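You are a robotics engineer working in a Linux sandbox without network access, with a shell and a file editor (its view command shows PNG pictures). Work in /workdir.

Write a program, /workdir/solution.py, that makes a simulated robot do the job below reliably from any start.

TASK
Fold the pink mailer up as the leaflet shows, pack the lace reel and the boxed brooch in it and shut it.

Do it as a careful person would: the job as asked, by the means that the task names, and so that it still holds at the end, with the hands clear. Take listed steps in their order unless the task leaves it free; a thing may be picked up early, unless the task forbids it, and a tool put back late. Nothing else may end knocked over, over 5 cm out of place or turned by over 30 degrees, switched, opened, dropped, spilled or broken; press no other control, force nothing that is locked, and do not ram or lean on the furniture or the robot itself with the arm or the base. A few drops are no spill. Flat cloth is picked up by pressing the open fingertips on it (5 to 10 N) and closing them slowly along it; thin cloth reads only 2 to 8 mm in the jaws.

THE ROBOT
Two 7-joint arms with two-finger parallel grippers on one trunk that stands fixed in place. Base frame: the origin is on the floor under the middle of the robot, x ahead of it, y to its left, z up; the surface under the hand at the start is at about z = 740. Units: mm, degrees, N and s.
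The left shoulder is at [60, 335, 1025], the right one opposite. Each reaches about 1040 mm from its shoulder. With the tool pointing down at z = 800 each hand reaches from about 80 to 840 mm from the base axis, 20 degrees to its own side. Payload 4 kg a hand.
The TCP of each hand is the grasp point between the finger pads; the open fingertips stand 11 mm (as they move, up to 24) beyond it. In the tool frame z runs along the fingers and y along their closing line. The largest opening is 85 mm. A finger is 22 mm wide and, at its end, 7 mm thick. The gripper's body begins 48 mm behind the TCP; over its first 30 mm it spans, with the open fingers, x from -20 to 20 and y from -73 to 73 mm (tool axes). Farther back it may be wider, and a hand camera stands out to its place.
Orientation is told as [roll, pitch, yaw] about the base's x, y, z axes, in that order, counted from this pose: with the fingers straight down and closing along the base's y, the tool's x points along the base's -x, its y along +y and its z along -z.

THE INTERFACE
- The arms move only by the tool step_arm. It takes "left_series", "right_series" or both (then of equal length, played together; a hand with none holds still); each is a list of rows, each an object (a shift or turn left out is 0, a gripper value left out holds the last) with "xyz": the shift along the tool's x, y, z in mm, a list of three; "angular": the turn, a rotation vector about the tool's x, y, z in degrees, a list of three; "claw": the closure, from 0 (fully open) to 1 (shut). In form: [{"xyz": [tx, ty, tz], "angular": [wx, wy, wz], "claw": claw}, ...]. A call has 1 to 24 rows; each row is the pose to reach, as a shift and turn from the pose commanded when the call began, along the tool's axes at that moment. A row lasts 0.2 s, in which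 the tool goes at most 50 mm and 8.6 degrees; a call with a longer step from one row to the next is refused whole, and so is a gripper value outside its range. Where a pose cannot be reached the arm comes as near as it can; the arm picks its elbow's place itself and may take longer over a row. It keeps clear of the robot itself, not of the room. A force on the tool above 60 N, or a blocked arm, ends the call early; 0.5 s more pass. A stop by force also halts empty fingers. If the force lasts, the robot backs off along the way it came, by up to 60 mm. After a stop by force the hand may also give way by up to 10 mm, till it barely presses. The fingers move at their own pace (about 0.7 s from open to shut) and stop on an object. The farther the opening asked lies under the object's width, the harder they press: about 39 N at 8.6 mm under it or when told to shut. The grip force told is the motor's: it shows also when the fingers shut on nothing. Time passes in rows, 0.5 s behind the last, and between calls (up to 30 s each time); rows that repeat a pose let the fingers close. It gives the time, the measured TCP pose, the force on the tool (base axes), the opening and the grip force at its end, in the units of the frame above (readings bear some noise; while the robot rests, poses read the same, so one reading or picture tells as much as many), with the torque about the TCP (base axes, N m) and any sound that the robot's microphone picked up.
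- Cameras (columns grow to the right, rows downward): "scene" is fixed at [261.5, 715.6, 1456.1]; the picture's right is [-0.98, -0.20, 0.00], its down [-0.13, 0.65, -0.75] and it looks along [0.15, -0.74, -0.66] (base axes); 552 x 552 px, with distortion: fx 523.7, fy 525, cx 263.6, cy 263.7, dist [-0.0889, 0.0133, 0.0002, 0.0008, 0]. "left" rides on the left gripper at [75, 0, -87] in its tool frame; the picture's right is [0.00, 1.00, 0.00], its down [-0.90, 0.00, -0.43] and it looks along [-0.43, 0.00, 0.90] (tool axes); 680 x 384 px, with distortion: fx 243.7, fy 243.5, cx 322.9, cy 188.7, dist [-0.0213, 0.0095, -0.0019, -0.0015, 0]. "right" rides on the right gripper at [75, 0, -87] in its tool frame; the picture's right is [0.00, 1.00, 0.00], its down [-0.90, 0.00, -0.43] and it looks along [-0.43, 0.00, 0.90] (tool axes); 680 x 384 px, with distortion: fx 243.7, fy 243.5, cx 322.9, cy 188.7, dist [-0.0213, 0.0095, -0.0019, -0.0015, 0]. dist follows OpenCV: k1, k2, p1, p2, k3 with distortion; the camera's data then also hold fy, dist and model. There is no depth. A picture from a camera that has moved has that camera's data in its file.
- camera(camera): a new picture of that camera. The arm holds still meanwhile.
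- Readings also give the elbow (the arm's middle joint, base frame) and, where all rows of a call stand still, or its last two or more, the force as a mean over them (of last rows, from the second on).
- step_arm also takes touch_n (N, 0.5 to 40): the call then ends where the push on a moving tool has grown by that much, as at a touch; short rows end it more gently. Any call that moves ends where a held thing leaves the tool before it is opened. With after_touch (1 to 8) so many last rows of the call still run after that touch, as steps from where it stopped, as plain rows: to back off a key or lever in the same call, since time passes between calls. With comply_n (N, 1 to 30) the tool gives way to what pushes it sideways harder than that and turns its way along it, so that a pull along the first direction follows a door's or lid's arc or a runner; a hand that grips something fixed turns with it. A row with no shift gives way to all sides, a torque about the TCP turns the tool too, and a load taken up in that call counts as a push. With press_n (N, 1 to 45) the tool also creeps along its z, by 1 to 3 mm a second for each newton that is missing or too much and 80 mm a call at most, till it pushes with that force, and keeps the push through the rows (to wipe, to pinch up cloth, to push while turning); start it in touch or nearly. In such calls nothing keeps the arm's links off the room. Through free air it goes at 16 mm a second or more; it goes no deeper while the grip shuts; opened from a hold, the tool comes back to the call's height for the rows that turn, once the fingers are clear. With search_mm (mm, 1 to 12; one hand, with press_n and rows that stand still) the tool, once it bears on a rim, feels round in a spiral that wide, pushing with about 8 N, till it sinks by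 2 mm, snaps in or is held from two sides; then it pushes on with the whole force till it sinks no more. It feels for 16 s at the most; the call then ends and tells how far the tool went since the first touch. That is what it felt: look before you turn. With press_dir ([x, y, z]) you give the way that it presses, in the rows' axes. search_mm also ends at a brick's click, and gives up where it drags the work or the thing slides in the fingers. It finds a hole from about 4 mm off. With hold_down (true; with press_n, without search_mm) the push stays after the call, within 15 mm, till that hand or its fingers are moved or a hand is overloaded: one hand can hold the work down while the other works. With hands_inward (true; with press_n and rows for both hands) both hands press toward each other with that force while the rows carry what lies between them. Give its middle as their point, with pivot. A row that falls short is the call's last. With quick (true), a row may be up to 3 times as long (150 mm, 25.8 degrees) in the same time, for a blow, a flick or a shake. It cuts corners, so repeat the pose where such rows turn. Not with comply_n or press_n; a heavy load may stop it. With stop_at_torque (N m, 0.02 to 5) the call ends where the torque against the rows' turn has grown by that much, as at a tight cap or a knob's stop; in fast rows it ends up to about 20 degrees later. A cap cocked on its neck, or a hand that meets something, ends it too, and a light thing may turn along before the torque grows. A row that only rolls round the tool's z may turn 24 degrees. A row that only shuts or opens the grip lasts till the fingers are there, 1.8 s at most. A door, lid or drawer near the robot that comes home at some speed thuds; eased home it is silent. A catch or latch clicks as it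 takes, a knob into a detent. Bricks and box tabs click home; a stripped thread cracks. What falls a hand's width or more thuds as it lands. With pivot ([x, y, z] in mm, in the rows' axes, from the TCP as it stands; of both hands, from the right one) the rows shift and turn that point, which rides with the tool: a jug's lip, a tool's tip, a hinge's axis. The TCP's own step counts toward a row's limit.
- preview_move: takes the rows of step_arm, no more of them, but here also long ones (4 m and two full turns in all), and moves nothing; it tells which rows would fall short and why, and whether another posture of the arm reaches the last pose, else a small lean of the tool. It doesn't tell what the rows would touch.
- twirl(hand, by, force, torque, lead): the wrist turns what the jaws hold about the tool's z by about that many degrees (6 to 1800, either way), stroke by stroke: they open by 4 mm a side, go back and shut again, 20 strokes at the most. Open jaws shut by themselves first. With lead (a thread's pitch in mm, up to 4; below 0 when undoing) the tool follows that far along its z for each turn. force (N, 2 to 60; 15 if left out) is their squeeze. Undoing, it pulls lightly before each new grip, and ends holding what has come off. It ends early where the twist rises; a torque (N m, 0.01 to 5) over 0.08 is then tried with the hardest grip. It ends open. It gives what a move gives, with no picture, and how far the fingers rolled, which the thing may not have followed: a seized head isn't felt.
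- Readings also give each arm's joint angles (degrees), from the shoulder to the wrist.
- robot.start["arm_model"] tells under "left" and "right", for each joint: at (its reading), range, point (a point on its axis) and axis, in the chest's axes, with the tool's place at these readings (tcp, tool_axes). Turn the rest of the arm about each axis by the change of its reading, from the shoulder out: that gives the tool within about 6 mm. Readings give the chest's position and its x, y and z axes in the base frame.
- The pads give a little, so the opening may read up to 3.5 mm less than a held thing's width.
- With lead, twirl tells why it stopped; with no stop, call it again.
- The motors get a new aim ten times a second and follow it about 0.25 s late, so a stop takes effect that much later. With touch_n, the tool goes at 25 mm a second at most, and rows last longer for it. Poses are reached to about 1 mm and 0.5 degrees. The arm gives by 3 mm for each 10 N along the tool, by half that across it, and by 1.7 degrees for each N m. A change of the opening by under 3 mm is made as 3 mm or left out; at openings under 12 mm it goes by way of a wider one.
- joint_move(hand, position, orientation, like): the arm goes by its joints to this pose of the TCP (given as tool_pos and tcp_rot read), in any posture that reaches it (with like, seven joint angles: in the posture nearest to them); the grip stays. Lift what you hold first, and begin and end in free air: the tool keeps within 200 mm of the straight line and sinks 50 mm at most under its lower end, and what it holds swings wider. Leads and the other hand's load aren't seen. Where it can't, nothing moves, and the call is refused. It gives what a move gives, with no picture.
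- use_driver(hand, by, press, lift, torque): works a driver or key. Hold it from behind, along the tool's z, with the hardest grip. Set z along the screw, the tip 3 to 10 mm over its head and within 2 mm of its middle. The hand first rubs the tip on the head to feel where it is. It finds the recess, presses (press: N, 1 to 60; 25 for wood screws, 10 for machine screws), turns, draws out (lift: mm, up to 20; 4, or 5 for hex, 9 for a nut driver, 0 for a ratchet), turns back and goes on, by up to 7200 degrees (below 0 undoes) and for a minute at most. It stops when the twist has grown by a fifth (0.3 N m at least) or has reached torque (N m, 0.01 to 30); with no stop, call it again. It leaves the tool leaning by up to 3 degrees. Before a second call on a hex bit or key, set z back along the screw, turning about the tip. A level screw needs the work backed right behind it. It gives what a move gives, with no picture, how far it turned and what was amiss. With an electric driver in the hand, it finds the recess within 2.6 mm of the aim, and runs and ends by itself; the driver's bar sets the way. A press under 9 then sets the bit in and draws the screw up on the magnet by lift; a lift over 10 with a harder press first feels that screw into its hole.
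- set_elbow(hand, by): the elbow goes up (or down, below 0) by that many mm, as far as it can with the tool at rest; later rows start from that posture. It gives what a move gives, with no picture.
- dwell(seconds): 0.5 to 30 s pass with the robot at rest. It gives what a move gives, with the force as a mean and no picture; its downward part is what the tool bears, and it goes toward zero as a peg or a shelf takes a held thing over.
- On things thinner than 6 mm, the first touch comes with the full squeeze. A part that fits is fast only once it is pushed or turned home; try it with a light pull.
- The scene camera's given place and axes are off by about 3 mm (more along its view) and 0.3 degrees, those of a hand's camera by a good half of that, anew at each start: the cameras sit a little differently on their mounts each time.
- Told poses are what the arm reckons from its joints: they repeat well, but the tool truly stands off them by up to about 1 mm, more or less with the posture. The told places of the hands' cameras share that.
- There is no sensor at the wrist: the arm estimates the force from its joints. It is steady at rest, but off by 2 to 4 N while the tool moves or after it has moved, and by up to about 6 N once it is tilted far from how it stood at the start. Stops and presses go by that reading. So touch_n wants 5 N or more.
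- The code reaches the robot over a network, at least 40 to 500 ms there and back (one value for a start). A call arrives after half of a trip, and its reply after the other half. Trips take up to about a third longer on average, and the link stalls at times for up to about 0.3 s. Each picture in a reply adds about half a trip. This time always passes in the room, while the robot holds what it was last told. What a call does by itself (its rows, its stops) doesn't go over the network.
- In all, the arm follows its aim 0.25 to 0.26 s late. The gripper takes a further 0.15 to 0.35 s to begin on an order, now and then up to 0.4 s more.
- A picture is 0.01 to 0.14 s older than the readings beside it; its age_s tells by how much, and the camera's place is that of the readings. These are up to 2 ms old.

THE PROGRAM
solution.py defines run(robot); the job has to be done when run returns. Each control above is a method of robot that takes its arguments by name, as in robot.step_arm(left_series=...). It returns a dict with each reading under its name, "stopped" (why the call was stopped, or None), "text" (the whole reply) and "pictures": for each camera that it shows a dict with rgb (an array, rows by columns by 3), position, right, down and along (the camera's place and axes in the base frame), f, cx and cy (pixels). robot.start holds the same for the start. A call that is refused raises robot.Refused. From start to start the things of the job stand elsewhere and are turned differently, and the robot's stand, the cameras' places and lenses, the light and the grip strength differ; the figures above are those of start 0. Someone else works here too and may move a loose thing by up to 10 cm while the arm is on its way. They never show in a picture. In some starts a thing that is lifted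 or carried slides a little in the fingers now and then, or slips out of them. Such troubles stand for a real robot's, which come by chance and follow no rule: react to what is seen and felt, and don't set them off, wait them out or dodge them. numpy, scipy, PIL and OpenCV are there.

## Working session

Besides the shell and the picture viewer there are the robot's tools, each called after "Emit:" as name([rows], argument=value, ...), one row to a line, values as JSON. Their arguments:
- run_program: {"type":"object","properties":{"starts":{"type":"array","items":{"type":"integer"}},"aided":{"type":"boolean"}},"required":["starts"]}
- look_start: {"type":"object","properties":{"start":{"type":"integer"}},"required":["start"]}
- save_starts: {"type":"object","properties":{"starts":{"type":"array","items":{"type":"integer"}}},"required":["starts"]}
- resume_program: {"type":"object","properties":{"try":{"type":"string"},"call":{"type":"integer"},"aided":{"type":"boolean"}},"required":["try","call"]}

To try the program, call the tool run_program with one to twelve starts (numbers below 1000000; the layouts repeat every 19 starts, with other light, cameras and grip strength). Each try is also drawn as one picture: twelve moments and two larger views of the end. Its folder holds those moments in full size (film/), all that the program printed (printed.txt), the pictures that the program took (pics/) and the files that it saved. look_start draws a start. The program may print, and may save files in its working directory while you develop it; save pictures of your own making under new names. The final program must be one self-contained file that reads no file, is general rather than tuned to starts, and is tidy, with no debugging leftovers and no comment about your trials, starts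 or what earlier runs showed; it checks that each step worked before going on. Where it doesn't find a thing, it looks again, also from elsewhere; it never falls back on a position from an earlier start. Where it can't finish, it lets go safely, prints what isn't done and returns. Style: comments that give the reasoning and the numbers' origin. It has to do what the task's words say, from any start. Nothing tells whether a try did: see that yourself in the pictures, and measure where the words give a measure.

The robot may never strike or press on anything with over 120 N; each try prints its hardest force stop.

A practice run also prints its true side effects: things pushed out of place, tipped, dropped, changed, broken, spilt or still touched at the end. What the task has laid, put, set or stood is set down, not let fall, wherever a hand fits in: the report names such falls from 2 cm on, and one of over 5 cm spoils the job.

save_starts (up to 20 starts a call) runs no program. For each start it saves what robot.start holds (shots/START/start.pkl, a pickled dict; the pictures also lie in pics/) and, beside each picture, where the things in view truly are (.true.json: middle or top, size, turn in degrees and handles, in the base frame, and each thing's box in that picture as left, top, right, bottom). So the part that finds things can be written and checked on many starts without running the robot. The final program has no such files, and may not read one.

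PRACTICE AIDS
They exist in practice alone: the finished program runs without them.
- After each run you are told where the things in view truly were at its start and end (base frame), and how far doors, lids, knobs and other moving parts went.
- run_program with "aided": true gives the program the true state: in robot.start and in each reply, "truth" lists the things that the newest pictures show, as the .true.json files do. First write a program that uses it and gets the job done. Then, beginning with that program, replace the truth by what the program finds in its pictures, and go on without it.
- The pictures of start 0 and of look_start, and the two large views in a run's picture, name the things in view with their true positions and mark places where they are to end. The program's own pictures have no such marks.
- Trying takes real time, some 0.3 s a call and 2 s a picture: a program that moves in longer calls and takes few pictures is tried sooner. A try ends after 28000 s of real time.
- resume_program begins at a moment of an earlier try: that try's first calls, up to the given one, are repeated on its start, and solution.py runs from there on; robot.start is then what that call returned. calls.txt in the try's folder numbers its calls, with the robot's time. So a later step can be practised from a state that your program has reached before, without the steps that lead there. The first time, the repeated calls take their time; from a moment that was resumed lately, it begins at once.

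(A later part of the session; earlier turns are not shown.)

Emit:
run_program(starts=[81,82,84,86,87,88,90,91,92])

```text
start 81: the program ran to its end; ended at 397 s after 197 calls; force stops 0; side effects: none; picture: runs/091_start81/film.png
truly, at the start (base frame, mm): pink mailer middle [477.0, -24.0, 741.0], turned -52.0 degrees; lace reel middle [391.0, 309.0, 749.0], turned 139.0 degrees; pink mailer inside top [480.0, -21.0, 743.0], turned -52.0 degrees; boxed brooch middle [442.0, -300.0, 749.0], turned -93.0 degrees; pink mailer right front ear middle [476.0, -155.0, 741.0], turned to -0.0 degrees (shut 90.0, open 0.0); pink mailer right wall top middle [569.0, -142.0, 741.0], turned to -0.0 degrees (shut 90.0, open 0.0); pink mailer left lid wing middle [547.0, 152.0, 741.0], turned to 0.0 degrees (shut 90.0, open 0.0); pink mailer right inner wall middle [590.0, -168.0, 741.0], turned to -0.0 degrees (shut 90.0, open 0.0); pink mailer right outer wall middle [548.0, -114.0, 741.0], turned to -0.0 degrees (shut 90.0, open 0.0); pink mailer left back ear middle [477.0, 107.0, 741.0], turned to 0.0 degrees (shut 90.0, open 0.0); pink mailer lid middle [606.0, 78.0, 741.0], turned to -0.0 degrees (shut 90.0, open 0.0); pink mailer back wall middle [542.0, 28.0, 741.0], turned to -0.0 degrees (shut 90.0, open 0.0); pink mailer front wall middle [412.0, -75.0, 741.0], turned to 0.0 degrees (shut 90.0, open 0.0); pink mailer left outer wall middle [406.0, 67.0, 741.0], turned to -0.0 degrees (shut 90.0, open 0.0); pink mailer right back ear middle [604.0, -54.0, 741.0], turned to 0.0 degrees (shut 90.0, open 0.0); pink mailer tuck flap middle [667.0, 126.0, 741.0], turned to -0.0 degrees (shut 90.0, open 0.0)
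truly, at the end (base frame, mm): pink mailer left wall top middle [430.0, 68.0, 804.0], turned to 94.1 degrees (shut 90.0, open 0.0); pink mailer right wall top middle [430.0, -93.0, 804.0], turned to 93.9 degrees (shut 90.0, open 0.0); pink mailer left outer wall middle [430.0, 71.0, 773.0], turned to 89.6 degrees (shut 90.0, open 0.0); pink mailer right outer wall middle [430.0, -96.0, 773.0], turned to 89.6 degrees (shut 90.0, open 0.0); pink mailer left lid wing middle [431.0, 58.0, 779.0], turned to 93.8 degrees (shut 90.0, open 0.0); pink mailer right lid wing middle [431.0, -83.0, 779.0], turned to 92.8 degrees (shut 90.0, open 0.0); pink mailer left inner wall middle [430.0, 64.0, 773.0], turned to 85.2 degrees (shut 90.0, open 0.0); pink mailer right inner wall middle [430.0, -89.0, 773.0], turned to 85.5 degrees (shut 90.0, open 0.0); pink mailer lid middle [430.0, -12.0, 802.0], turned to 91.5 degrees (shut 90.0, open 0.0); pink mailer front wall middle [378.0, -13.0, 773.0], turned to 89.2 degrees (shut 90.0, open 0.0); pink mailer tuck flap middle [381.0, -13.0, 772.0], turned to 88.1 degrees (shut 90.0, open 0.0); pink mailer back wall middle [481.0, -12.0, 773.0], turned to 91.2 degrees (shut 90.0, open 0.0)
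truly, parts that move: pink mailer right front ear turns from 90 (shut) to 0 (open) degrees: -0 at the start, -39.3 to 163.7 on the way, 89.4 at the end; pink mailer right wall top turns from 90 (shut) to 0 (open) degrees: -0 at the start, -0.1 to 99.4 on the way, 93.9 at the end; pink mailer left lid wing turns from 90 (shut) to 0 (open) degrees: 0 at the start, 0 to 168.2 on the way, 93.8 at the end; pink mailer right inner wall turns from 90 (shut) to 0 (open) degrees: -0 at the start, -0 to 108.8 on the way, 85.5 at the end; pink mailer right outer wall turns from 90 (shut) to 0 (open) degrees: -0 at the start, -0 to 90.4 on the way, 89.6 at the end; pink mailer left back ear turns from 90 (shut) to 0 (open) degrees: 0 at the start, 0 to 163.1 on the way, 89.5 at the end; pink mailer lid turns from 90 (shut) to 0 (open) degrees: -0 at the start, -0.8 to 91.5 on the way, 91.5 at the end; pink mailer back wall turns from 90 (shut) to 0 (open) degrees: -0 at the start, -0 to 91.2 on the way, 91.2 at the end
The mailer is folded, packed and shut.

start 82: the program ran to its end; ended at 395 s after 184 calls; force stops 0; side effects: none; picture: runs/091_start82/film.png
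truly, at the start (base frame, mm): pink mailer middle [518.0, -63.0, 741.0], turned -108.0 degrees; lace reel middle [492.0, 275.0, 749.0], turned 93.0 degrees; pink mailer inside top [522.0, -64.0, 743.0], turned -108.0 degrees; boxed brooch middle [463.0, -378.0, 749.0], turned -89.0 degrees; pink mailer right inner wall middle [462.0, -238.0, 741.0], turned to -0.0 degrees (shut 90.0, open 0.0); pink mailer right back ear middle [564.0, -186.0, 741.0], turned to 0.0 degrees (shut 90.0, open 0.0); pink mailer left inner wall middle [575.0, 112.0, 741.0], turned to -0.0 degrees (shut 90.0, open 0.0); pink mailer right wall top middle [472.0, -206.0, 741.0], turned to -0.0 degrees (shut 90.0, open 0.0); pink mailer left wall top middle [565.0, 79.0, 741.0], turned to -0.0 degrees (shut 90.0, open 0.0); pink mailer right lid wing middle [645.0, -204.0, 741.0], turned to 0.0 degrees (shut 90.0, open 0.0); pink mailer left outer wall middle [554.0, 46.0, 741.0], turned to -0.0 degrees (shut 90.0, open 0.0); pink mailer left front ear middle [473.0, 59.0, 741.0], turned to -0.0 degrees (shut 90.0, open 0.0); pink mailer right outer wall middle [483.0, -173.0, 741.0], turned to -0.0 degrees (shut 90.0, open 0.0); pink mailer left back ear middle [628.0, 9.0, 741.0], turned to 0.0 degrees (shut 90.0, open 0.0); pink mailer back wall middle [598.0, -89.0, 741.0], turned to -0.0 degrees (shut 90.0, open 0.0); pink mailer front wall middle [440.0, -38.0, 741.0], turned to 0.0 degrees (shut 90.0, open 0.0)
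truly, at the end (base frame, mm): pink mailer right wall top middle [456.0, -128.0, 804.0], turned to 91.4 degrees (shut 90.0, open 0.0); pink mailer left wall top middle [459.0, 32.0, 804.0], turned to 93.8 degrees (shut 90.0, open 0.0); pink mailer right outer wall middle [456.0, -131.0, 773.0], turned to 89.6 degrees (shut 90.0, open 0.0); pink mailer right lid wing middle [458.0, -118.0, 779.0], turned to 93.9 degrees (shut 90.0, open 0.0); pink mailer left outer wall middle [459.0, 36.0, 773.0], turned to 89.6 degrees (shut 90.0, open 0.0); pink mailer right inner wall middle [456.0, -124.0, 774.0], turned to 87.9 degrees (shut 90.0, open 0.0); pink mailer left lid wing middle [460.0, 23.0, 779.0], turned to 92.1 degrees (shut 90.0, open 0.0); pink mailer left inner wall middle [459.0, 28.0, 773.0], turned to 85.5 degrees (shut 90.0, open 0.0); pink mailer lid middle [458.0, -48.0, 802.0], turned to 91.5 degrees (shut 90.0, open 0.0); pink mailer front wall middle [405.0, -47.0, 773.0], turned to 89.2 degrees (shut 90.0, open 0.0); pink mailer back wall middle [508.0, -49.0, 773.0], turned to 91.2 degrees (shut 90.0, open 0.0)
truly, parts that move: pink mailer right inner wall turns from 90 (shut) to 0 (open) degrees: -0 at the start, -0 to 110.1 on the way, 87.9 at the end; pink mailer right back ear turns from 90 (shut) to 0 (open) degrees: 0 at the start, 0 to 165.9 on the way, 89.5 at the end; pink mailer left inner wall turns from 90 (shut) to 0 (open) degrees: -0 at the start, -0 to 110.6 on the way, 85.5 at the end; pink mailer right wall top turns from 90 (shut) to 0 (open) degrees: -0 at the start, -0 to 99.3 on the way, 91.4 at the end; pink mailer left wall top turns from 90 (shut) to 0 (open) degrees: -0 at the start, -0 to 99.1 on the way, 93.8 at the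 end; pink mailer right lid wing turns from 90 (shut) to 0 (open) degrees: 0 at the start, -0.2 to 167.4 on the way, 93.9 at the end; pink mailer left outer wall turns from 90 (shut) to 0 (open) degrees: -0 at the start, -0 to 90.3 on the way, 89.6 at the end; pink mailer left front ear turns from 90 (shut) to 0 (open) degrees: -0 at the start, -39.4 to 162.5 on the way, 89.4 at the end
The mailer is folded, packed and shut.

start 84: the program ran to its end; ended at 394 s after 188 calls; force stops 0; side effects: none; picture: runs/091_start84/film.png
truly, at the start (base frame, mm): pink mailer middle [473.0, -64.0, 741.0], turned -147.0 degrees; lace reel middle [383.0, 232.0, 749.0], turned -86.0 degrees; pink mailer inside top [476.0, -68.0, 743.0], turned -147.0 degrees; boxed brooch middle [447.0, -428.0, 749.0], turned -137.0 degrees; pink mailer left front ear middle [515.0, 60.0, 741.0], turned to -0.0 degrees (shut 90.0, open 0.0); pink mailer left wall top middle [599.0, 17.0, 741.0], turned to -0.0 degrees (shut 90.0, open 0.0); pink mailer left inner wall middle [628.0, 35.0, 741.0], turned to -0.0 degrees (shut 90.0, open 0.0); pink mailer left outer wall middle [570.0, -2.0, 741.0], turned to -0.0 degrees (shut 90.0, open 0.0); pink mailer front wall middle [429.0, 5.0, 741.0], turned to 0.0 degrees (shut 90.0, open 0.0); pink mailer left back ear middle [604.0, -77.0, 741.0], turned to 0.0 degrees (shut 90.0, open 0.0); pink mailer right lid wing middle [482.0, -254.0, 741.0], turned to 0.0 degrees (shut 90.0, open 0.0); pink mailer right front ear middle [343.0, -51.0, 741.0], turned to -0.0 degrees (shut 90.0, open 0.0); pink mailer right back ear middle [431.0, -188.0, 741.0], turned to 0.0 degrees (shut 90.0, open 0.0); pink mailer back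 wall middle [518.0, -134.0, 741.0], turned to -0.0 degrees (shut 90.0, open 0.0); pink mailer lid middle [562.0, -203.0, 741.0], turned to -0.0 degrees (shut 90.0, open 0.0); pink mailer tuck flap middle [604.0, -268.0, 741.0], turned to -0.0 degrees (shut 90.0, open 0.0)
truly, at the end (base frame, mm): pink mailer left wall top middle [434.0, -20.0, 804.0], turned to 93.5 degrees (shut 90.0, open 0.0); pink mailer right wall top middle [434.0, -180.0, 804.0], turned to 93.9 degrees (shut 90.0, open 0.0); pink mailer left outer wall middle [434.0, -16.0, 773.0], turned to 89.6 degrees (shut 90.0, open 0.0); pink mailer right outer wall middle [433.0, -183.0, 773.0], turned to 89.6 degrees (shut 90.0, open 0.0); pink mailer left lid wing middle [436.0, -29.0, 779.0], turned to 93.1 degrees (shut 90.0, open 0.0); pink mailer right lid wing middle [435.0, -171.0, 779.0], turned to 92.9 degrees (shut 90.0, open 0.0); pink mailer right inner wall middle [434.0, -176.0, 773.0], turned to 85.4 degrees (shut 90.0, open 0.0); pink mailer lid middle [434.0, -100.0, 802.0], turned to 91.5 degrees (shut 90.0, open 0.0); pink mailer front wall middle [382.0, -100.0, 773.0], turned to 89.2 degrees (shut 90.0, open 0.0); pink mailer tuck flap middle [385.0, -100.0, 772.0], turned to 88.1 degrees (shut 90.0, open 0.0); pink mailer back wall middle [485.0, -100.0, 773.0], turned to 91.1 degrees (shut 90.0, open 0.0)
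truly, parts that move: pink mailer left front ear turns from 90 (shut) to 0 (open) degrees: -0 at the start, -39.4 to 164 on the way, 89.4 at the end; pink mailer left wall top turns from 90 (shut) to 0 (open) degrees: -0 at the start, -0 to 99.3 on the way, 93.5 at the end; pink mailer left inner wall turns from 90 (shut) to 0 (open) degrees: -0 at the start, -0 to 108.1 on the way, 85.9 at the end; pink mailer left outer wall turns from 90 (shut) to 0 (open) degrees: -0 at the start, -0 to 90.4 on the way, 89.6 at the end; pink mailer front wall turns from 90 (shut) to 0 (open) degrees: 0 at the start, 0 to 143.2 on the way, 89.2 at the end; pink mailer left back ear turns from 90 (shut) to 0 (open) degrees: 0 at the start, -0.4 to 161.3 on the way, 89.5 at the end; pink mailer right lid wing turns from 90 (shut) to 0 (open) degrees: 0 at the start, 0 to 167 on the way, 92.9 at the end; pink mailer right front ear turns from 90 (shut) to 0 (open) degrees: -0 at the start, -39.4 to 156.1 on the way, 89.4 at the end
The mailer is folded, packed and shut.

start 86: the program ran to its end; ended at 392 s after 186 calls; force stops 0; side effects: none; picture: runs/091_start86/film.png
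truly, at the start (base frame, mm): pink mailer middle [441.0, -13.0, 741.0], turned -85.0 degrees; lace reel middle [442.0, 272.0, 749.0], turned -13.0 degrees; pink mailer inside top [445.0, -12.0, 743.0], turned -85.0 degrees; boxed brooch middle [518.0, -357.0, 749.0], turned 141.0 degrees; pink mailer left back ear middle [514.0, 96.0, 741.0], turned to 0.0 degrees (shut 90.0, open 0.0); pink mailer left inner wall middle [425.0, 170.0, 741.0], turned to -0.0 degrees (shut 90.0, open 0.0); pink mailer left wall top middle [428.0, 136.0, 741.0], turned to -0.0 degrees (shut 90.0, open 0.0); pink mailer left lid wing middle [597.0, 96.0, 741.0], turned to 0.0 degrees (shut 90.0, open 0.0); pink mailer left outer wall middle [431.0, 102.0, 741.0], turned to -0.0 degrees (shut 90.0, open 0.0); pink mailer right inner wall middle [457.0, -196.0, 741.0], turned to -0.0 degrees (shut 90.0, open 0.0); pink mailer back wall middle [524.0, -6.0, 741.0], turned to -0.0 degrees (shut 90.0, open 0.0); pink mailer right wall top middle [455.0, -162.0, 741.0], turned to -0.0 degrees (shut 90.0, open 0.0); pink mailer lid middle [605.0, 2.0, 741.0], turned to -0.0 degrees (shut 90.0, open 0.0); pink mailer left front ear middle [351.0, 82.0, 741.0], turned to -0.0 degrees (shut 90.0, open 0.0); pink mailer right outer wall middle [451.0, -127.0, 741.0], turned to -0.0 degrees (shut 90.0, open 0.0); pink mailer right back ear middle [532.0, -108.0, 741.0], turned to 0.0 degrees (shut 90.0, open 0.0)
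truly, at the end (base frame, mm): pink mailer right wall top middle [450.0, -124.0, 804.0], turned to 94.3 degrees (shut 90.0, open 0.0); pink mailer left wall top middle [451.0, 37.0, 804.0], turned to 93.5 degrees (shut 90.0, open 0.0); pink mailer right outer wall middle [450.0, -127.0, 773.0], turned to 89.6 degrees (shut 90.0, open 0.0); pink mailer left outer wall middle [451.0, 40.0, 773.0], turned to 89.6 degrees (shut 90.0, open 0.0); pink mailer right lid wing middle [451.0, -114.0, 779.0], turned to 94.7 degrees (shut 90.0, open 0.0); pink mailer right inner wall middle [450.0, -120.0, 773.0], turned to 85.1 degrees (shut 90.0, open 0.0); pink mailer left lid wing middle [452.0, 28.0, 779.0], turned to 90.4 degrees (shut 90.0, open 0.0); pink mailer left inner wall middle [451.0, 33.0, 773.0], turned to 85.9 degrees (shut 90.0, open 0.0); pink mailer lid middle [451.0, -44.0, 802.0], turned to 91.5 degrees (shut 90.0, open 0.0); pink mailer front wall middle [399.0, -43.0, 773.0], turned to 89.2 degrees (shut 90.0, open 0.0); pink mailer back wall middle [501.0, -44.0, 773.0], turned to 91.2 degrees (shut 90.0, open 0.0)
truly, parts that move: pink mailer left back ear turns from 90 (shut) to 0 (open) degrees: 0 at the start, -0.2 to 161.9 on the way, 89.5 at the end; pink mailer left inner wall turns from 90 (shut) to 0 (open) degrees: -0 at the start, -0 to 108.7 on the way, 85.9 at the end; pink mailer left wall top turns from 90 (shut) to 0 (open) degrees: -0 at the start, -0 to 99.4 on the way, 93.5 at the end; pink mailer left lid wing turns from 90 (shut) to 0 (open) degrees: 0 at the start, 0 to 163 on the way, 90.4 at the end; pink mailer left outer wall turns from 90 (shut) to 0 (open) degrees: -0 at the start, -0 to 90.4 on the way, 89.6 at the end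; pink mailer right inner wall turns from 90 (shut) to 0 (open) degrees: -0 at the start, -0 to 109.1 on the way, 85.1 at the end; pink mailer back wall turns from 90 (shut) to 0 (open) degrees: -0 at the start, -0 to 91.2 on the way, 91.2 at the end; pink mailer right wall top turns from 90 (shut) to 0 (open) degrees: -0 at the start, -0 to 99.3 on the way, 94.3 at the end
The mailer is folded, packed and shut.

start 87: the program ran to its end; ended at 387 s after 188 calls; force stops 0; side effects: none; picture: runs/091_start87/film.png
truly, at the start (base frame, mm): pink mailer middle [477.0, 93.0, 741.0], turned -88.0 degrees; lace reel middle [453.0, 445.0, 749.0], turned -85.0 degrees; pink mailer inside top [481.0, 93.0, 743.0], turned -88.0 degrees; boxed brooch middle [526.0, -248.0, 749.0], turned -107.0 degrees; pink mailer right inner wall middle [482.0, -91.0, 741.0], turned to -0.0 degrees (shut 90.0, open 0.0); pink mailer right wall top middle [481.0, -57.0, 741.0], turned to -0.0 degrees (shut 90.0, open 0.0); pink mailer right outer wall middle [480.0, -22.0, 741.0], turned to -0.0 degrees (shut 90.0, open 0.0); pink mailer right back ear middle [561.0, -7.0, 741.0], turned to 0.0 degrees (shut 90.0, open 0.0); pink mailer right lid wing middle [644.0, 3.0, 741.0], turned to 0.0 degrees (shut 90.0, open 0.0); pink mailer right front ear middle [398.0, -12.0, 741.0], turned to -0.0 degrees (shut 90.0, open 0.0); pink mailer back wall middle [560.0, 96.0, 741.0], turned to -0.0 degrees (shut 90.0, open 0.0); pink mailer lid middle [641.0, 98.0, 741.0], turned to -0.0 degrees (shut 90.0, open 0.0); pink mailer front wall middle [394.0, 91.0, 741.0], turned to 0.0 degrees (shut 90.0, open 0.0); pink mailer left inner wall middle [471.0, 277.0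, 741.0], turned to -0.0 degrees (shut 90.0, open 0.0); pink mailer left wall top middle [472.0, 243.0, 741.0], turned to -0.0 degrees (shut 90.0, open 0.0); pink mailer left outer wall middle [473.0, 208.0, 741.0], turned to -0.0 degrees (shut 90.0, open 0.0)
truly, at the end (base frame, mm): pink mailer right wall top middle [452.0, -9.0, 804.0], turned to 94.3 degrees (shut 90.0, open 0.0); pink mailer left wall top middle [454.0, 152.0, 804.0], turned to 93.7 degrees (shut 90.0, open 0.0); pink mailer right outer wall middle [452.0, -12.0, 773.0], turned to 89.6 degrees (shut 90.0, open 0.0); pink mailer left outer wall middle [454.0, 155.0, 773.0], turned to 89.6 degrees (shut 90.0, open 0.0); pink mailer right lid wing middle [454.0, 0.0, 779.0], turned to 91.9 degrees (shut 90.0, open 0.0); pink mailer right inner wall middle [452.0, -5.0, 773.0], turned to 85.1 degrees (shut 90.0, open 0.0); pink mailer left lid wing middle [456.0, 142.0, 779.0], turned to 92.5 degrees (shut 90.0, open 0.0); pink mailer lid middle [454.0, 71.0, 802.0], turned to 91.5 degrees (shut 90.0, open 0.0); pink mailer front wall middle [401.0, 72.0, 773.0], turned to 89.2 degrees (shut 90.0, open 0.0); pink mailer back wall middle [504.0, 71.0, 773.0], turned to 91.1 degrees (shut 90.0, open 0.0)
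truly, parts that move: pink mailer right inner wall turns from 90 (shut) to 0 (open) degrees: -0 at the start, -0 to 109.3 on the way, 85.1 at the end; pink mailer right wall top turns from 90 (shut) to 0 (open) degrees: -0 at the start, -0 to 99.5 on the way, 94.3 at the end; pink mailer right outer wall turns from 90 (shut) to 0 (open) degrees: -0 at the start, -0 to 90.4 on the way, 89.6 at the end; pink mailer right back ear turns from 90 (shut) to 0 (open) degrees: 0 at the start, -0.8 to 162.4 on the way, 89.5 at the end; pink mailer right lid wing turns from 90 (shut) to 0 (open) degrees: 0 at the start, -0.1 to 165.1 on the way, 91.9 at the end; pink mailer right front ear turns from 90 (shut) to 0 (open) degrees: -0 at the start, -38 to 163.6 on the way, 89.4 at the end; pink mailer back wall turns from 90 (shut) to 0 (open) degrees: -0 at the start, -0 to 91.2 on the way, 91.1 at the end; pink mailer lid turns from 90 (shut) to 0 (open) degrees: -0 at the start, -0.7 to 91.5 on the way, 91.5 at the end
The mailer is folded, packed and shut.

start 88: the program ran to its end; ended at 276 s after 129 calls; force stops 0; side effects: none; picture: runs/091_start88/film.png
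truly, at the start (base frame, mm): pink mailer middle [390.0, -80.0, 741.0], turned -104.0 degrees; lace reel middle [410.0, 203.0, 749.0], turned -142.0 degrees; pink mailer inside top [394.0, -81.0, 743.0], turned -104.0 degrees; boxed brooch middle [384.0, -476.0, 749.0], turned -106.0 degrees; pink mailer left inner wall middle [434.0, 99.0, 741.0], turned to -0.0 degrees (shut 90.0, open 0.0); pink mailer left wall top middle [426.0, 66.0, 741.0], turned to -0.0 degrees (shut 90.0, open 0.0); pink mailer left outer wall middle [418.0, 32.0, 741.0], turned to -0.0 degrees (shut 90.0, open 0.0); pink mailer right back ear middle [444.0, -199.0, 741.0], turned to 0.0 degrees (shut 90.0, open 0.0); pink mailer left back ear middle [494.0, 0.0, 741.0], turned to 0.0 degrees (shut 90.0, open 0.0); pink mailer right lid wing middle [526.0, -212.0, 741.0], turned to 0.0 degrees (shut 90.0, open 0.0); pink mailer right inner wall middle [345.0, -258.0, 741.0], turned to -0.0 degrees (shut 90.0, open 0.0); pink mailer right wall top middle [353.0, -225.0, 741.0], turned to -0.0 degrees (shut 90.0, open 0.0); pink mailer left front ear middle [336.0, 40.0, 741.0], turned to -0.0 degrees (shut 90.0, open 0.0); pink mailer right outer wall middle [362.0, -191.0, 741.0], turned to -0.0 degrees (shut 90.0, open 0.0); pink mailer left lid wing middle [572.0, -27.0, 741.0], turned to 0.0 degrees (shut 90.0, open 0.0); pink mailer back wall middle [470.0, -100.0, 741.0], turned to -0.0 degrees (shut 90.0, open 0.0)
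truly, at the end (base frame, mm): pink mailer middle [431.0, -124.0, 741.0], turned -91.0 degrees; lace reel middle [451.0, -96.0, 752.0], turned -143.0 degrees; pink mailer inside top [435.0, -124.0, 743.0], turned -91.0 degrees; boxed brooch middle [384.0, -476.0, 749.0], turned -106.0 degrees; pink mailer lid middle [483.0, -124.0, 854.0], turned to 0.5 degrees (shut 90.0, open 0.0); pink mailer back wall middle [483.0, -124.0, 773.0], turned to 89.3 degrees (shut 90.0, open 0.0); pink mailer left inner wall middle [432.0, -47.0, 774.0], turned to 88.0 degrees (shut 90.0, open 0.0); pink mailer front wall middle [379.0, -123.0, 773.0], turned to 89.2 degrees (shut 90.0, open 0.0); pink mailer left outer wall middle [432.0, -40.0, 773.0], turned to 89.6 degrees (shut 90.0, open 0.0); pink mailer right wall top middle [430.0, -204.0, 804.0], turned to 94.5 degrees (shut 90.0, open 0.0); pink mailer right outer wall middle [430.0, -207.0, 773.0], turned to 89.6 degrees (shut 90.0, open 0.0); pink mailer tuck flap middle [484.0, -124.0, 932.0], turned to -0.0 degrees (shut 90.0, open 0.0); pink mailer right lid wing middle [482.0, -219.0, 854.0], turned to 0.2 degrees (shut 90.0, open 0.0); mailer leaflet middle [843.0, -84.0, 873.0], turned -85.0 degrees
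truly, parts that move: pink mailer left inner wall turns from 90 (shut) to 0 (open) degrees: -0 at the start, -0 to 109.1 on the way, 88 at the end; pink mailer left wall top turns from 90 (shut) to 0 (open) degrees: -0 at the start, -0.1 to 99.1 on the way, 91.4 at the end; pink mailer left outer wall turns from 90 (shut) to 0 (open) degrees: -0 at the start, -0 to 90.4 on the way, 89.6 at the end; pink mailer right back ear turns from 90 (shut) to 0 (open) degrees: 0 at the start, 0 to 159.6 on the way, 89.4 at the end; pink mailer left back ear turns from 90 (shut) to 0 (open) degrees: 0 at the start, -0.3 to 159.7 on the way, 89.4 at the end; pink mailer right lid wing turns from 90 (shut) to 0 (open) degrees: 0 at the start, 0 to 0.2 on the way, 0.2 at the end; pink mailer right inner wall turns from 90 (shut) to 0 (open) degrees: -0 at the start, -0 to 107.9 on the way, 84.9 at the end; pink mailer right wall top turns from 90 (shut) to 0 (open) degrees: -0 at the start, -0 to 99.2 on the way, 94.5 at the end
Could not pack the lace reel: a hand cannot reach its place.
Not done: pack the lace reel; pack the boxed brooch; take the lid; fold the first wing; take the lid by its tuck flap; fold the other wing; bend the tuck flap; shut the lid; clear the hands.

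start 90: the program ran to its end; ended at 365 s after 183 calls; force stops 0; side effects: none; picture: runs/091_start90/film.png
truly, at the start (base frame, mm): pink mailer middle [547.0, -11.0, 741.0], turned -58.0 degrees; lace reel middle [544.0, 324.0, 749.0], turned 21.0 degrees; pink mailer inside top [550.0, -9.0, 743.0], turned -58.0 degrees; boxed brooch middle [564.0, -288.0, 749.0], turned 7.0 degrees; pink mailer right front ear middle [531.0, -142.0, 741.0], turned to -0.0 degrees (shut 90.0, open 0.0); pink mailer right wall top middle [625.0, -139.0, 741.0], turned to -0.0 degrees (shut 90.0, open 0.0); pink mailer right inner wall middle [643.0, -168.0, 741.0], turned to -0.0 degrees (shut 90.0, open 0.0); pink mailer right outer wall middle [607.0, -109.0, 741.0], turned to -0.0 degrees (shut 90.0, open 0.0); pink mailer front wall middle [477.0, -55.0, 741.0], turned to 0.0 degrees (shut 90.0, open 0.0); pink mailer left inner wall middle [451.0, 145.0, 741.0], turned to -0.0 degrees (shut 90.0, open 0.0); pink mailer left wall top middle [468.0, 116.0, 741.0], turned to -0.0 degrees (shut 90.0, open 0.0); pink mailer left outer wall middle [487.0, 87.0, 741.0], turned to -0.0 degrees (shut 90.0, open 0.0); pink mailer left front ear middle [424.0, 33.0, 741.0], turned to -0.0 degrees (shut 90.0, open 0.0); pink mailer left back ear middle [563.0, 119.0, 741.0], turned to 0.0 degrees (shut 90.0, open 0.0); pink mailer right back ear middle [670.0, -56.0, 741.0], turned to 0.0 degrees (shut 90.0, open 0.0); pink mailer left lid wing middle [637.0, 156.0, 741.0], turned to 0.0 degrees (shut 90.0, open 0.0)
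truly, at the end (base frame, mm): pink mailer right wall top middle [504.0, -61.0, 804.0], turned to 93.9 degrees (shut 90.0, open 0.0); pink mailer left wall top middle [504.0, 99.0, 804.0], turned to 94.0 degrees (shut 90.0, open 0.0); pink mailer right outer wall middle [504.0, -65.0, 773.0], turned to 89.6 degrees (shut 90.0, open 0.0); pink mailer left outer wall middle [504.0, 102.0, 773.0], turned to 89.6 degrees (shut 90.0, open 0.0); pink mailer right lid wing middle [506.0, -52.0, 779.0], turned to 93.1 degrees (shut 90.0, open 0.0); pink mailer right inner wall middle [504.0, -58.0, 773.0], turned to 85.5 degrees (shut 90.0, open 0.0); pink mailer left lid wing middle [505.0, 90.0, 779.0], turned to 91.0 degrees (shut 90.0, open 0.0); pink mailer lid middle [504.0, 19.0, 802.0], turned to 91.5 degrees (shut 90.0, open 0.0); pink mailer front wall middle [452.0, 19.0, 773.0], turned to 89.2 degrees (shut 90.0, open 0.0); pink mailer back wall middle [555.0, 19.0, 773.0], turned to 91.2 degrees (shut 90.0, open 0.0)
truly, parts that move: pink mailer right front ear turns from 90 (shut) to 0 (open) degrees: -0 at the start, -38.6 to 168 on the way, 89.4 at the end; pink mailer right wall top turns from 90 (shut) to 0 (open) degrees: -0 at the start, -0.1 to 99.5 on the way, 93.9 at the end; pink mailer right inner wall turns from 90 (shut) to 0 (open) degrees: -0 at the start, -0 to 110.1 on the way, 85.5 at the end; pink mailer right outer wall turns from 90 (shut) to 0 (open) degrees: -0 at the start, -0 to 90.4 on the way, 89.6 at the end; pink mailer front wall turns from 90 (shut) to 0 (open) degrees: 0 at the start, 0 to 141.6 on the way, 89.2 at the end; pink mailer left inner wall turns from 90 (shut) to 0 (open) degrees: -0 at the start, -0 to 110.9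 on the way, 85.4 at the end; pink mailer left wall top turns from 90 (shut) to 0 (open) degrees: -0 at the start, -0 to 99.2 on the way, 94 at the end; pink mailer left outer wall turns from 90 (shut) to 0 (open) degrees: -0 at the start, -0.1 to 90.4 on the way, 89.6 at the end
The mailer is folded, packed and shut.

start 91: the program ran to its end; ended at 385 s after 193 calls; force stops 0; side effects: none; picture: runs/091_start91/film.png
truly, at the start (base frame, mm): pink mailer middle [471.0, -109.0, 741.0], turned -88.0 degrees; lace reel middle [468.0, 169.0, 749.0], turned -29.0 degrees; pink mailer inside top [475.0, -109.0, 743.0], turned -88.0 degrees; boxed brooch middle [509.0, -442.0, 749.0], turned -168.0 degrees; pink mailer right inner wall middle [478.0, -292.0, 741.0], turned to -0.0 degrees (shut 90.0, open 0.0); pink mailer left inner wall middle [465.0, 75.0, 741.0], turned to -0.0 degrees (shut 90.0, open 0.0); pink mailer right wall top middle [477.0, -259.0, 741.0], turned to -0.0 degrees (shut 90.0, open 0.0); pink mailer left wall top middle [466.0, 41.0, 741.0], turned to -0.0 degrees (shut 90.0, open 0.0); pink mailer left outer wall middle [467.0, 6.0, 741.0], turned to -0.0 degrees (shut 90.0, open 0.0); pink mailer right outer wall middle [476.0, -224.0, 741.0], turned to -0.0 degrees (shut 90.0, open 0.0); pink mailer left front ear middle [386.0, -9.0, 741.0], turned to -0.0 degrees (shut 90.0, open 0.0); pink mailer left back ear middle [549.0, -3.0, 741.0], turned to 0.0 degrees (shut 90.0, open 0.0); pink mailer right front ear middle [394.0, -214.0, 741.0], turned to -0.0 degrees (shut 90.0, open 0.0); pink mailer right back ear middle [557.0, -208.0, 741.0], turned to 0.0 degrees (shut 90.0, open 0.0); pink mailer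 left lid wing middle [632.0, -8.0, 741.0], turned to 0.0 degrees (shut 90.0, open 0.0); pink mailer front wall middle [389.0, -112.0, 741.0], turned to 0.0 degrees (shut 90.0, open 0.0)
truly, at the end (base frame, mm): pink mailer left wall top middle [454.0, -56.0, 804.0], turned to 93.5 degrees (shut 90.0, open 0.0); pink mailer right wall top middle [451.0, -216.0, 804.0], turned to 94.2 degrees (shut 90.0, open 0.0); pink mailer left outer wall middle [454.0, -52.0, 773.0], turned to 89.6 degrees (shut 90.0, open 0.0); pink mailer right outer wall middle [451.0, -219.0, 773.0], turned to 89.6 degrees (shut 90.0, open 0.0); pink mailer right lid wing middle [453.0, -207.0, 779.0], turned to 91.8 degrees (shut 90.0, open 0.0); pink mailer left lid wing middle [455.0, -66.0, 779.0], turned to 95.7 degrees (shut 90.0, open 0.0); pink mailer right inner wall middle [451.0, -212.0, 773.0], turned to 85.1 degrees (shut 90.0, open 0.0); pink mailer lid middle [453.0, -136.0, 802.0], turned to 91.5 degrees (shut 90.0, open 0.0); pink mailer front wall middle [401.0, -135.0, 773.0], turned to 89.2 degrees (shut 90.0, open 0.0); pink mailer tuck flap middle [404.0, -135.0, 772.0], turned to 88.1 degrees (shut 90.0, open 0.0); pink mailer back wall middle [503.0, -137.0, 773.0], turned to 91.2 degrees (shut 90.0, open 0.0)
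truly, parts that move: pink mailer right inner wall turns from 90 (shut) to 0 (open) degrees: -0 at the start, -0 to 109.9 on the way, 85.1 at the end; pink mailer left inner wall turns from 90 (shut) to 0 (open) degrees: -0 at the start, -0 to 109.2 on the way, 85.9 at the end; pink mailer right wall top turns from 90 (shut) to 0 (open) degrees: -0 at the start, -0 to 99.3 on the way, 94.2 at the end; pink mailer left wall top turns from 90 (shut) to 0 (open) degrees: -0 at the start, -0.2 to 99.5 on the way, 93.5 at the end; pink mailer left outer wall turns from 90 (shut) to 0 (open) degrees: -0 at the start, -2.7 to 90.4 on the way, 89.6 at the end; pink mailer right outer wall turns from 90 (shut) to 0 (open) degrees: -0 at the start, -0 to 90.4 on the way, 89.6 at the end; pink mailer left front ear turns from 90 (shut) to 0 (open) degrees: -0 at the start, -38.6 to 164.5 on the way, 89.4 at the end; pink mailer left back ear turns from 90 (shut) to 0 (open) degrees: 0 at the start, -0.4 to 159.9 on the way, 89.5 at the end
The mailer is folded, packed and shut.

start 92: the program ran to its end; ended at 380 s after 187 calls; force stops 0; side effects: none; picture: runs/091_start92/film.png
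truly, at the start (base frame, mm): pink mailer middle [348.0, 75.0, 741.0], turned -99.0 degrees; lace reel middle [335.0, 386.0, 749.0], turned -137.0 degrees; pink mailer inside top [352.0, 75.0, 743.0], turned -99.0 degrees; boxed brooch middle [368.0, -290.0, 749.0], turned 22.0 degrees; pink mailer right back ear middle [413.0, -38.0, 741.0], turned to 0.0 degrees (shut 90.0, open 0.0); pink mailer right lid wing middle [496.0, -43.0, 741.0], turned to 0.0 degrees (shut 90.0, open 0.0); pink mailer left inner wall middle [375.0, 257.0, 741.0], turned to -0.0 degrees (shut 90.0, open 0.0); pink mailer right inner wall middle [321.0, -107.0, 741.0], turned to -0.0 degrees (shut 90.0, open 0.0); pink mailer right wall top middle [326.0, -73.0, 741.0], turned to -0.0 degrees (shut 90.0, open 0.0); pink mailer right outer wall middle [331.0, -39.0, 741.0], turned to -0.0 degrees (shut 90.0, open 0.0); pink mailer left wall top middle [370.0, 223.0, 741.0], turned to -0.0 degrees (shut 90.0, open 0.0); pink mailer lid middle [511.0, 51.0, 741.0], turned to -0.0 degrees (shut 90.0, open 0.0); pink mailer back wall middle [430.0, 63.0, 741.0], turned to -0.0 degrees (shut 90.0, open 0.0); pink mailer left back ear middle [444.0, 164.0, 741.0], turned to 0.0 degrees (shut 90.0, open 0.0); pink mailer left outer wall middle [365.0, 189.0, 741.0], turned to -0.0 degrees (shut 90.0, open 0.0); pink mailer tuck flap middle [587.0, 39.0, 741.0], turned to -0.0 degrees (shut 90.0, open 0.0)
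truly, at the end (base frame, mm): pink mailer right wall top middle [434.0, -51.0, 804.0], turned to 94.3 degrees (shut 90.0, open 0.0); pink mailer left wall top middle [431.0, 109.0, 804.0], turned to 94.0 degrees (shut 90.0, open 0.0); pink mailer right outer wall middle [434.0, -55.0, 773.0], turned to 89.6 degrees (shut 90.0, open 0.0); pink mailer left outer wall middle [431.0, 112.0, 773.0], turned to 89.6 degrees (shut 90.0, open 0.0); pink mailer right lid wing middle [435.0, -42.0, 779.0], turned to 93.7 degrees (shut 90.0, open 0.0); pink mailer left lid wing middle [433.0, 100.0, 779.0], turned to 91.8 degrees (shut 90.0, open 0.0); pink mailer right inner wall middle [434.0, -48.0, 773.0], turned to 85.1 degrees (shut 90.0, open 0.0); pink mailer lid middle [433.0, 29.0, 802.0], turned to 91.5 degrees (shut 90.0, open 0.0); pink mailer front wall middle [381.0, 28.0, 773.0], turned to 89.2 degrees (shut 90.0, open 0.0); pink mailer tuck flap middle [384.0, 28.0, 772.0], turned to 88.1 degrees (shut 90.0, open 0.0); pink mailer back wall middle [483.0, 29.0, 773.0], turned to 91.1 degrees (shut 90.0, open 0.0); mailer leaflet middle [775.0, -19.0, 873.0], turned -96.0 degrees
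truly, parts that move: pink mailer right back ear turns from 90 (shut) to 0 (open) degrees: 0 at the start, -0.7 to 164.1 on the way, 89.5 at the end; pink mailer right lid wing turns from 90 (shut) to 0 (open) degrees: 0 at the start, -0.1 to 168.3 on the way, 93.7 at the end; pink mailer left inner wall turns from 90 (shut) to 0 (open) degrees: -0 at the start, -0 to 109.7 on the way, 85.4 at the end; pink mailer right inner wall turns from 90 (shut) to 0 (open) degrees: -0 at the start, -0 to 110.3 on the way, 85.1 at the end; pink mailer right wall top turns from 90 (shut) to 0 (open) degrees: -0 at the start, -0 to 99.1 on the way, 94.3 at the end; pink mailer right outer wall turns from 90 (shut) to 0 (open) degrees: -0 at the start, -0 to 90.4 on the way, 89.6 at the end; pink mailer left wall top turns from 90 (shut) to 0 (open) degrees: -0 at the start, -0 to 99.2 on the way, 94 at the end; pink mailer lid turns from 90 (shut) to 0 (open) degrees: -0 at the start, -0 to 91.5 on the way, 91.5 at the end
The mailer is folded, packed and shut.
```

```bash
cd /workdir && tail -22 runs/091_start88/calls.txt | cut -c1-420; cat dev/L; cat dev/S; ls dev
```

```text
108 243.4 s camera
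109 243.6 s camera
110 247.8 s step_arm
111 247.9 s camera
112 253.4 s step_arm
113 253.5 s camera
114 253.8 s camera
115 258.4 s step_arm
116 258.6 s camera
117 259.9 s step_arm
118 260.1 s camera
119 261.9 s step_arm
120 262.1 s camera
121 264.4 s step_arm
122 264.5 s camera
123 267.7 s step_arm
124 268.8 s step_arm
125 269.9 s step_arm
126 271.2 s step_arm
127 273.0 s step_arm
128 274.6 s step_arm
129 275.4 s step_arm
#!/bin/bash
# L [run prefix] [first line]
d=$(ls -d /workdir/runs/${1}* | tail -1); echo $d; sed '/^  File/d;/^    [~^]/d' $d/log.txt | grep -v "^== " | cut -c1-190 | tail -n +${2:-1}
#!/usr/bin/env python3
import sys,glob,re
for d in sorted(glob.glob('/workdir/runs/%s*'%sys.argv[1])):
    try: L=open(d+'/log.txt').read().splitlines()
    except Exception: continue
    print('#',d.split('/')[-1]); errs=[]; out=[]
    for i,l in enumerate(L):
        l=l.rstrip()
        m=re.match(r' +sight \[(.*?)\].* n(\d+)',l)
        if m: errs.append('%s/%s'%(','.join('%.0f'%float(x) for x in m.group(1).split()),m.group(2))); continue
        F=[max(abs(int(v)) for v in f) for f in re.findall(r'F(-?\d+),(-?\d+),(-?\d+)',l)]
        if l.startswith('== shut_lid') : out+=[x.split('seen')[0] for x in L[i+1:i+3] if 'true' in x]
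        if l.startswith('== hold_back_wall'): out.append('grip '+' '.join(re.findall(r'z[\d.]+ G\d+',''.join(L[i:i+4]))))
        if re.search(r'^!!|STOP (?!.*held thing)|TEXT|ELBOW|Error|Failed|ALL DONE|tuck_in:.* l=|line \d+',l) or (F and max(F)>36) or ('take_posture' in l and int(l.split()[0])>6): out.append(l[:190])
    print('  sights',' '.join(errs)); print('\n'.join('  '+o for o in out))
F
L
LL
M
S
build.py
e1.py
e10.py
e11.py
e12.py
e13.py
e14.py
e15.py
e16.py
e17.py
e18.py
e19.py
e2.py
e20.py
e21.py
e22.py
e23.py
e24.py
e25.py
e26.py
e27.py
e28.py
e3.py
e4.py
e5.py
e6.py
e7.py
e8.py
e9.py
fake.py
g1.py
geo.py
harness.py
inbox.py
jh.py
kin.py
lib0.py
mk.sh
mont.py
near.py
psi.py
q.py
s2.py
s3.py
s4.py
sub.py
t1.py
tp.py
trace.py
tv1.py
tv10.py
tv11.py
tv2.py
tv3.py
tv4.py
tv5.py
tv6.py
tv7.py
tv8.py
tv9.py
tv_lg.py
vis.py
x1.py
x2.py
x3.py
x4.py
x_bend.py
```

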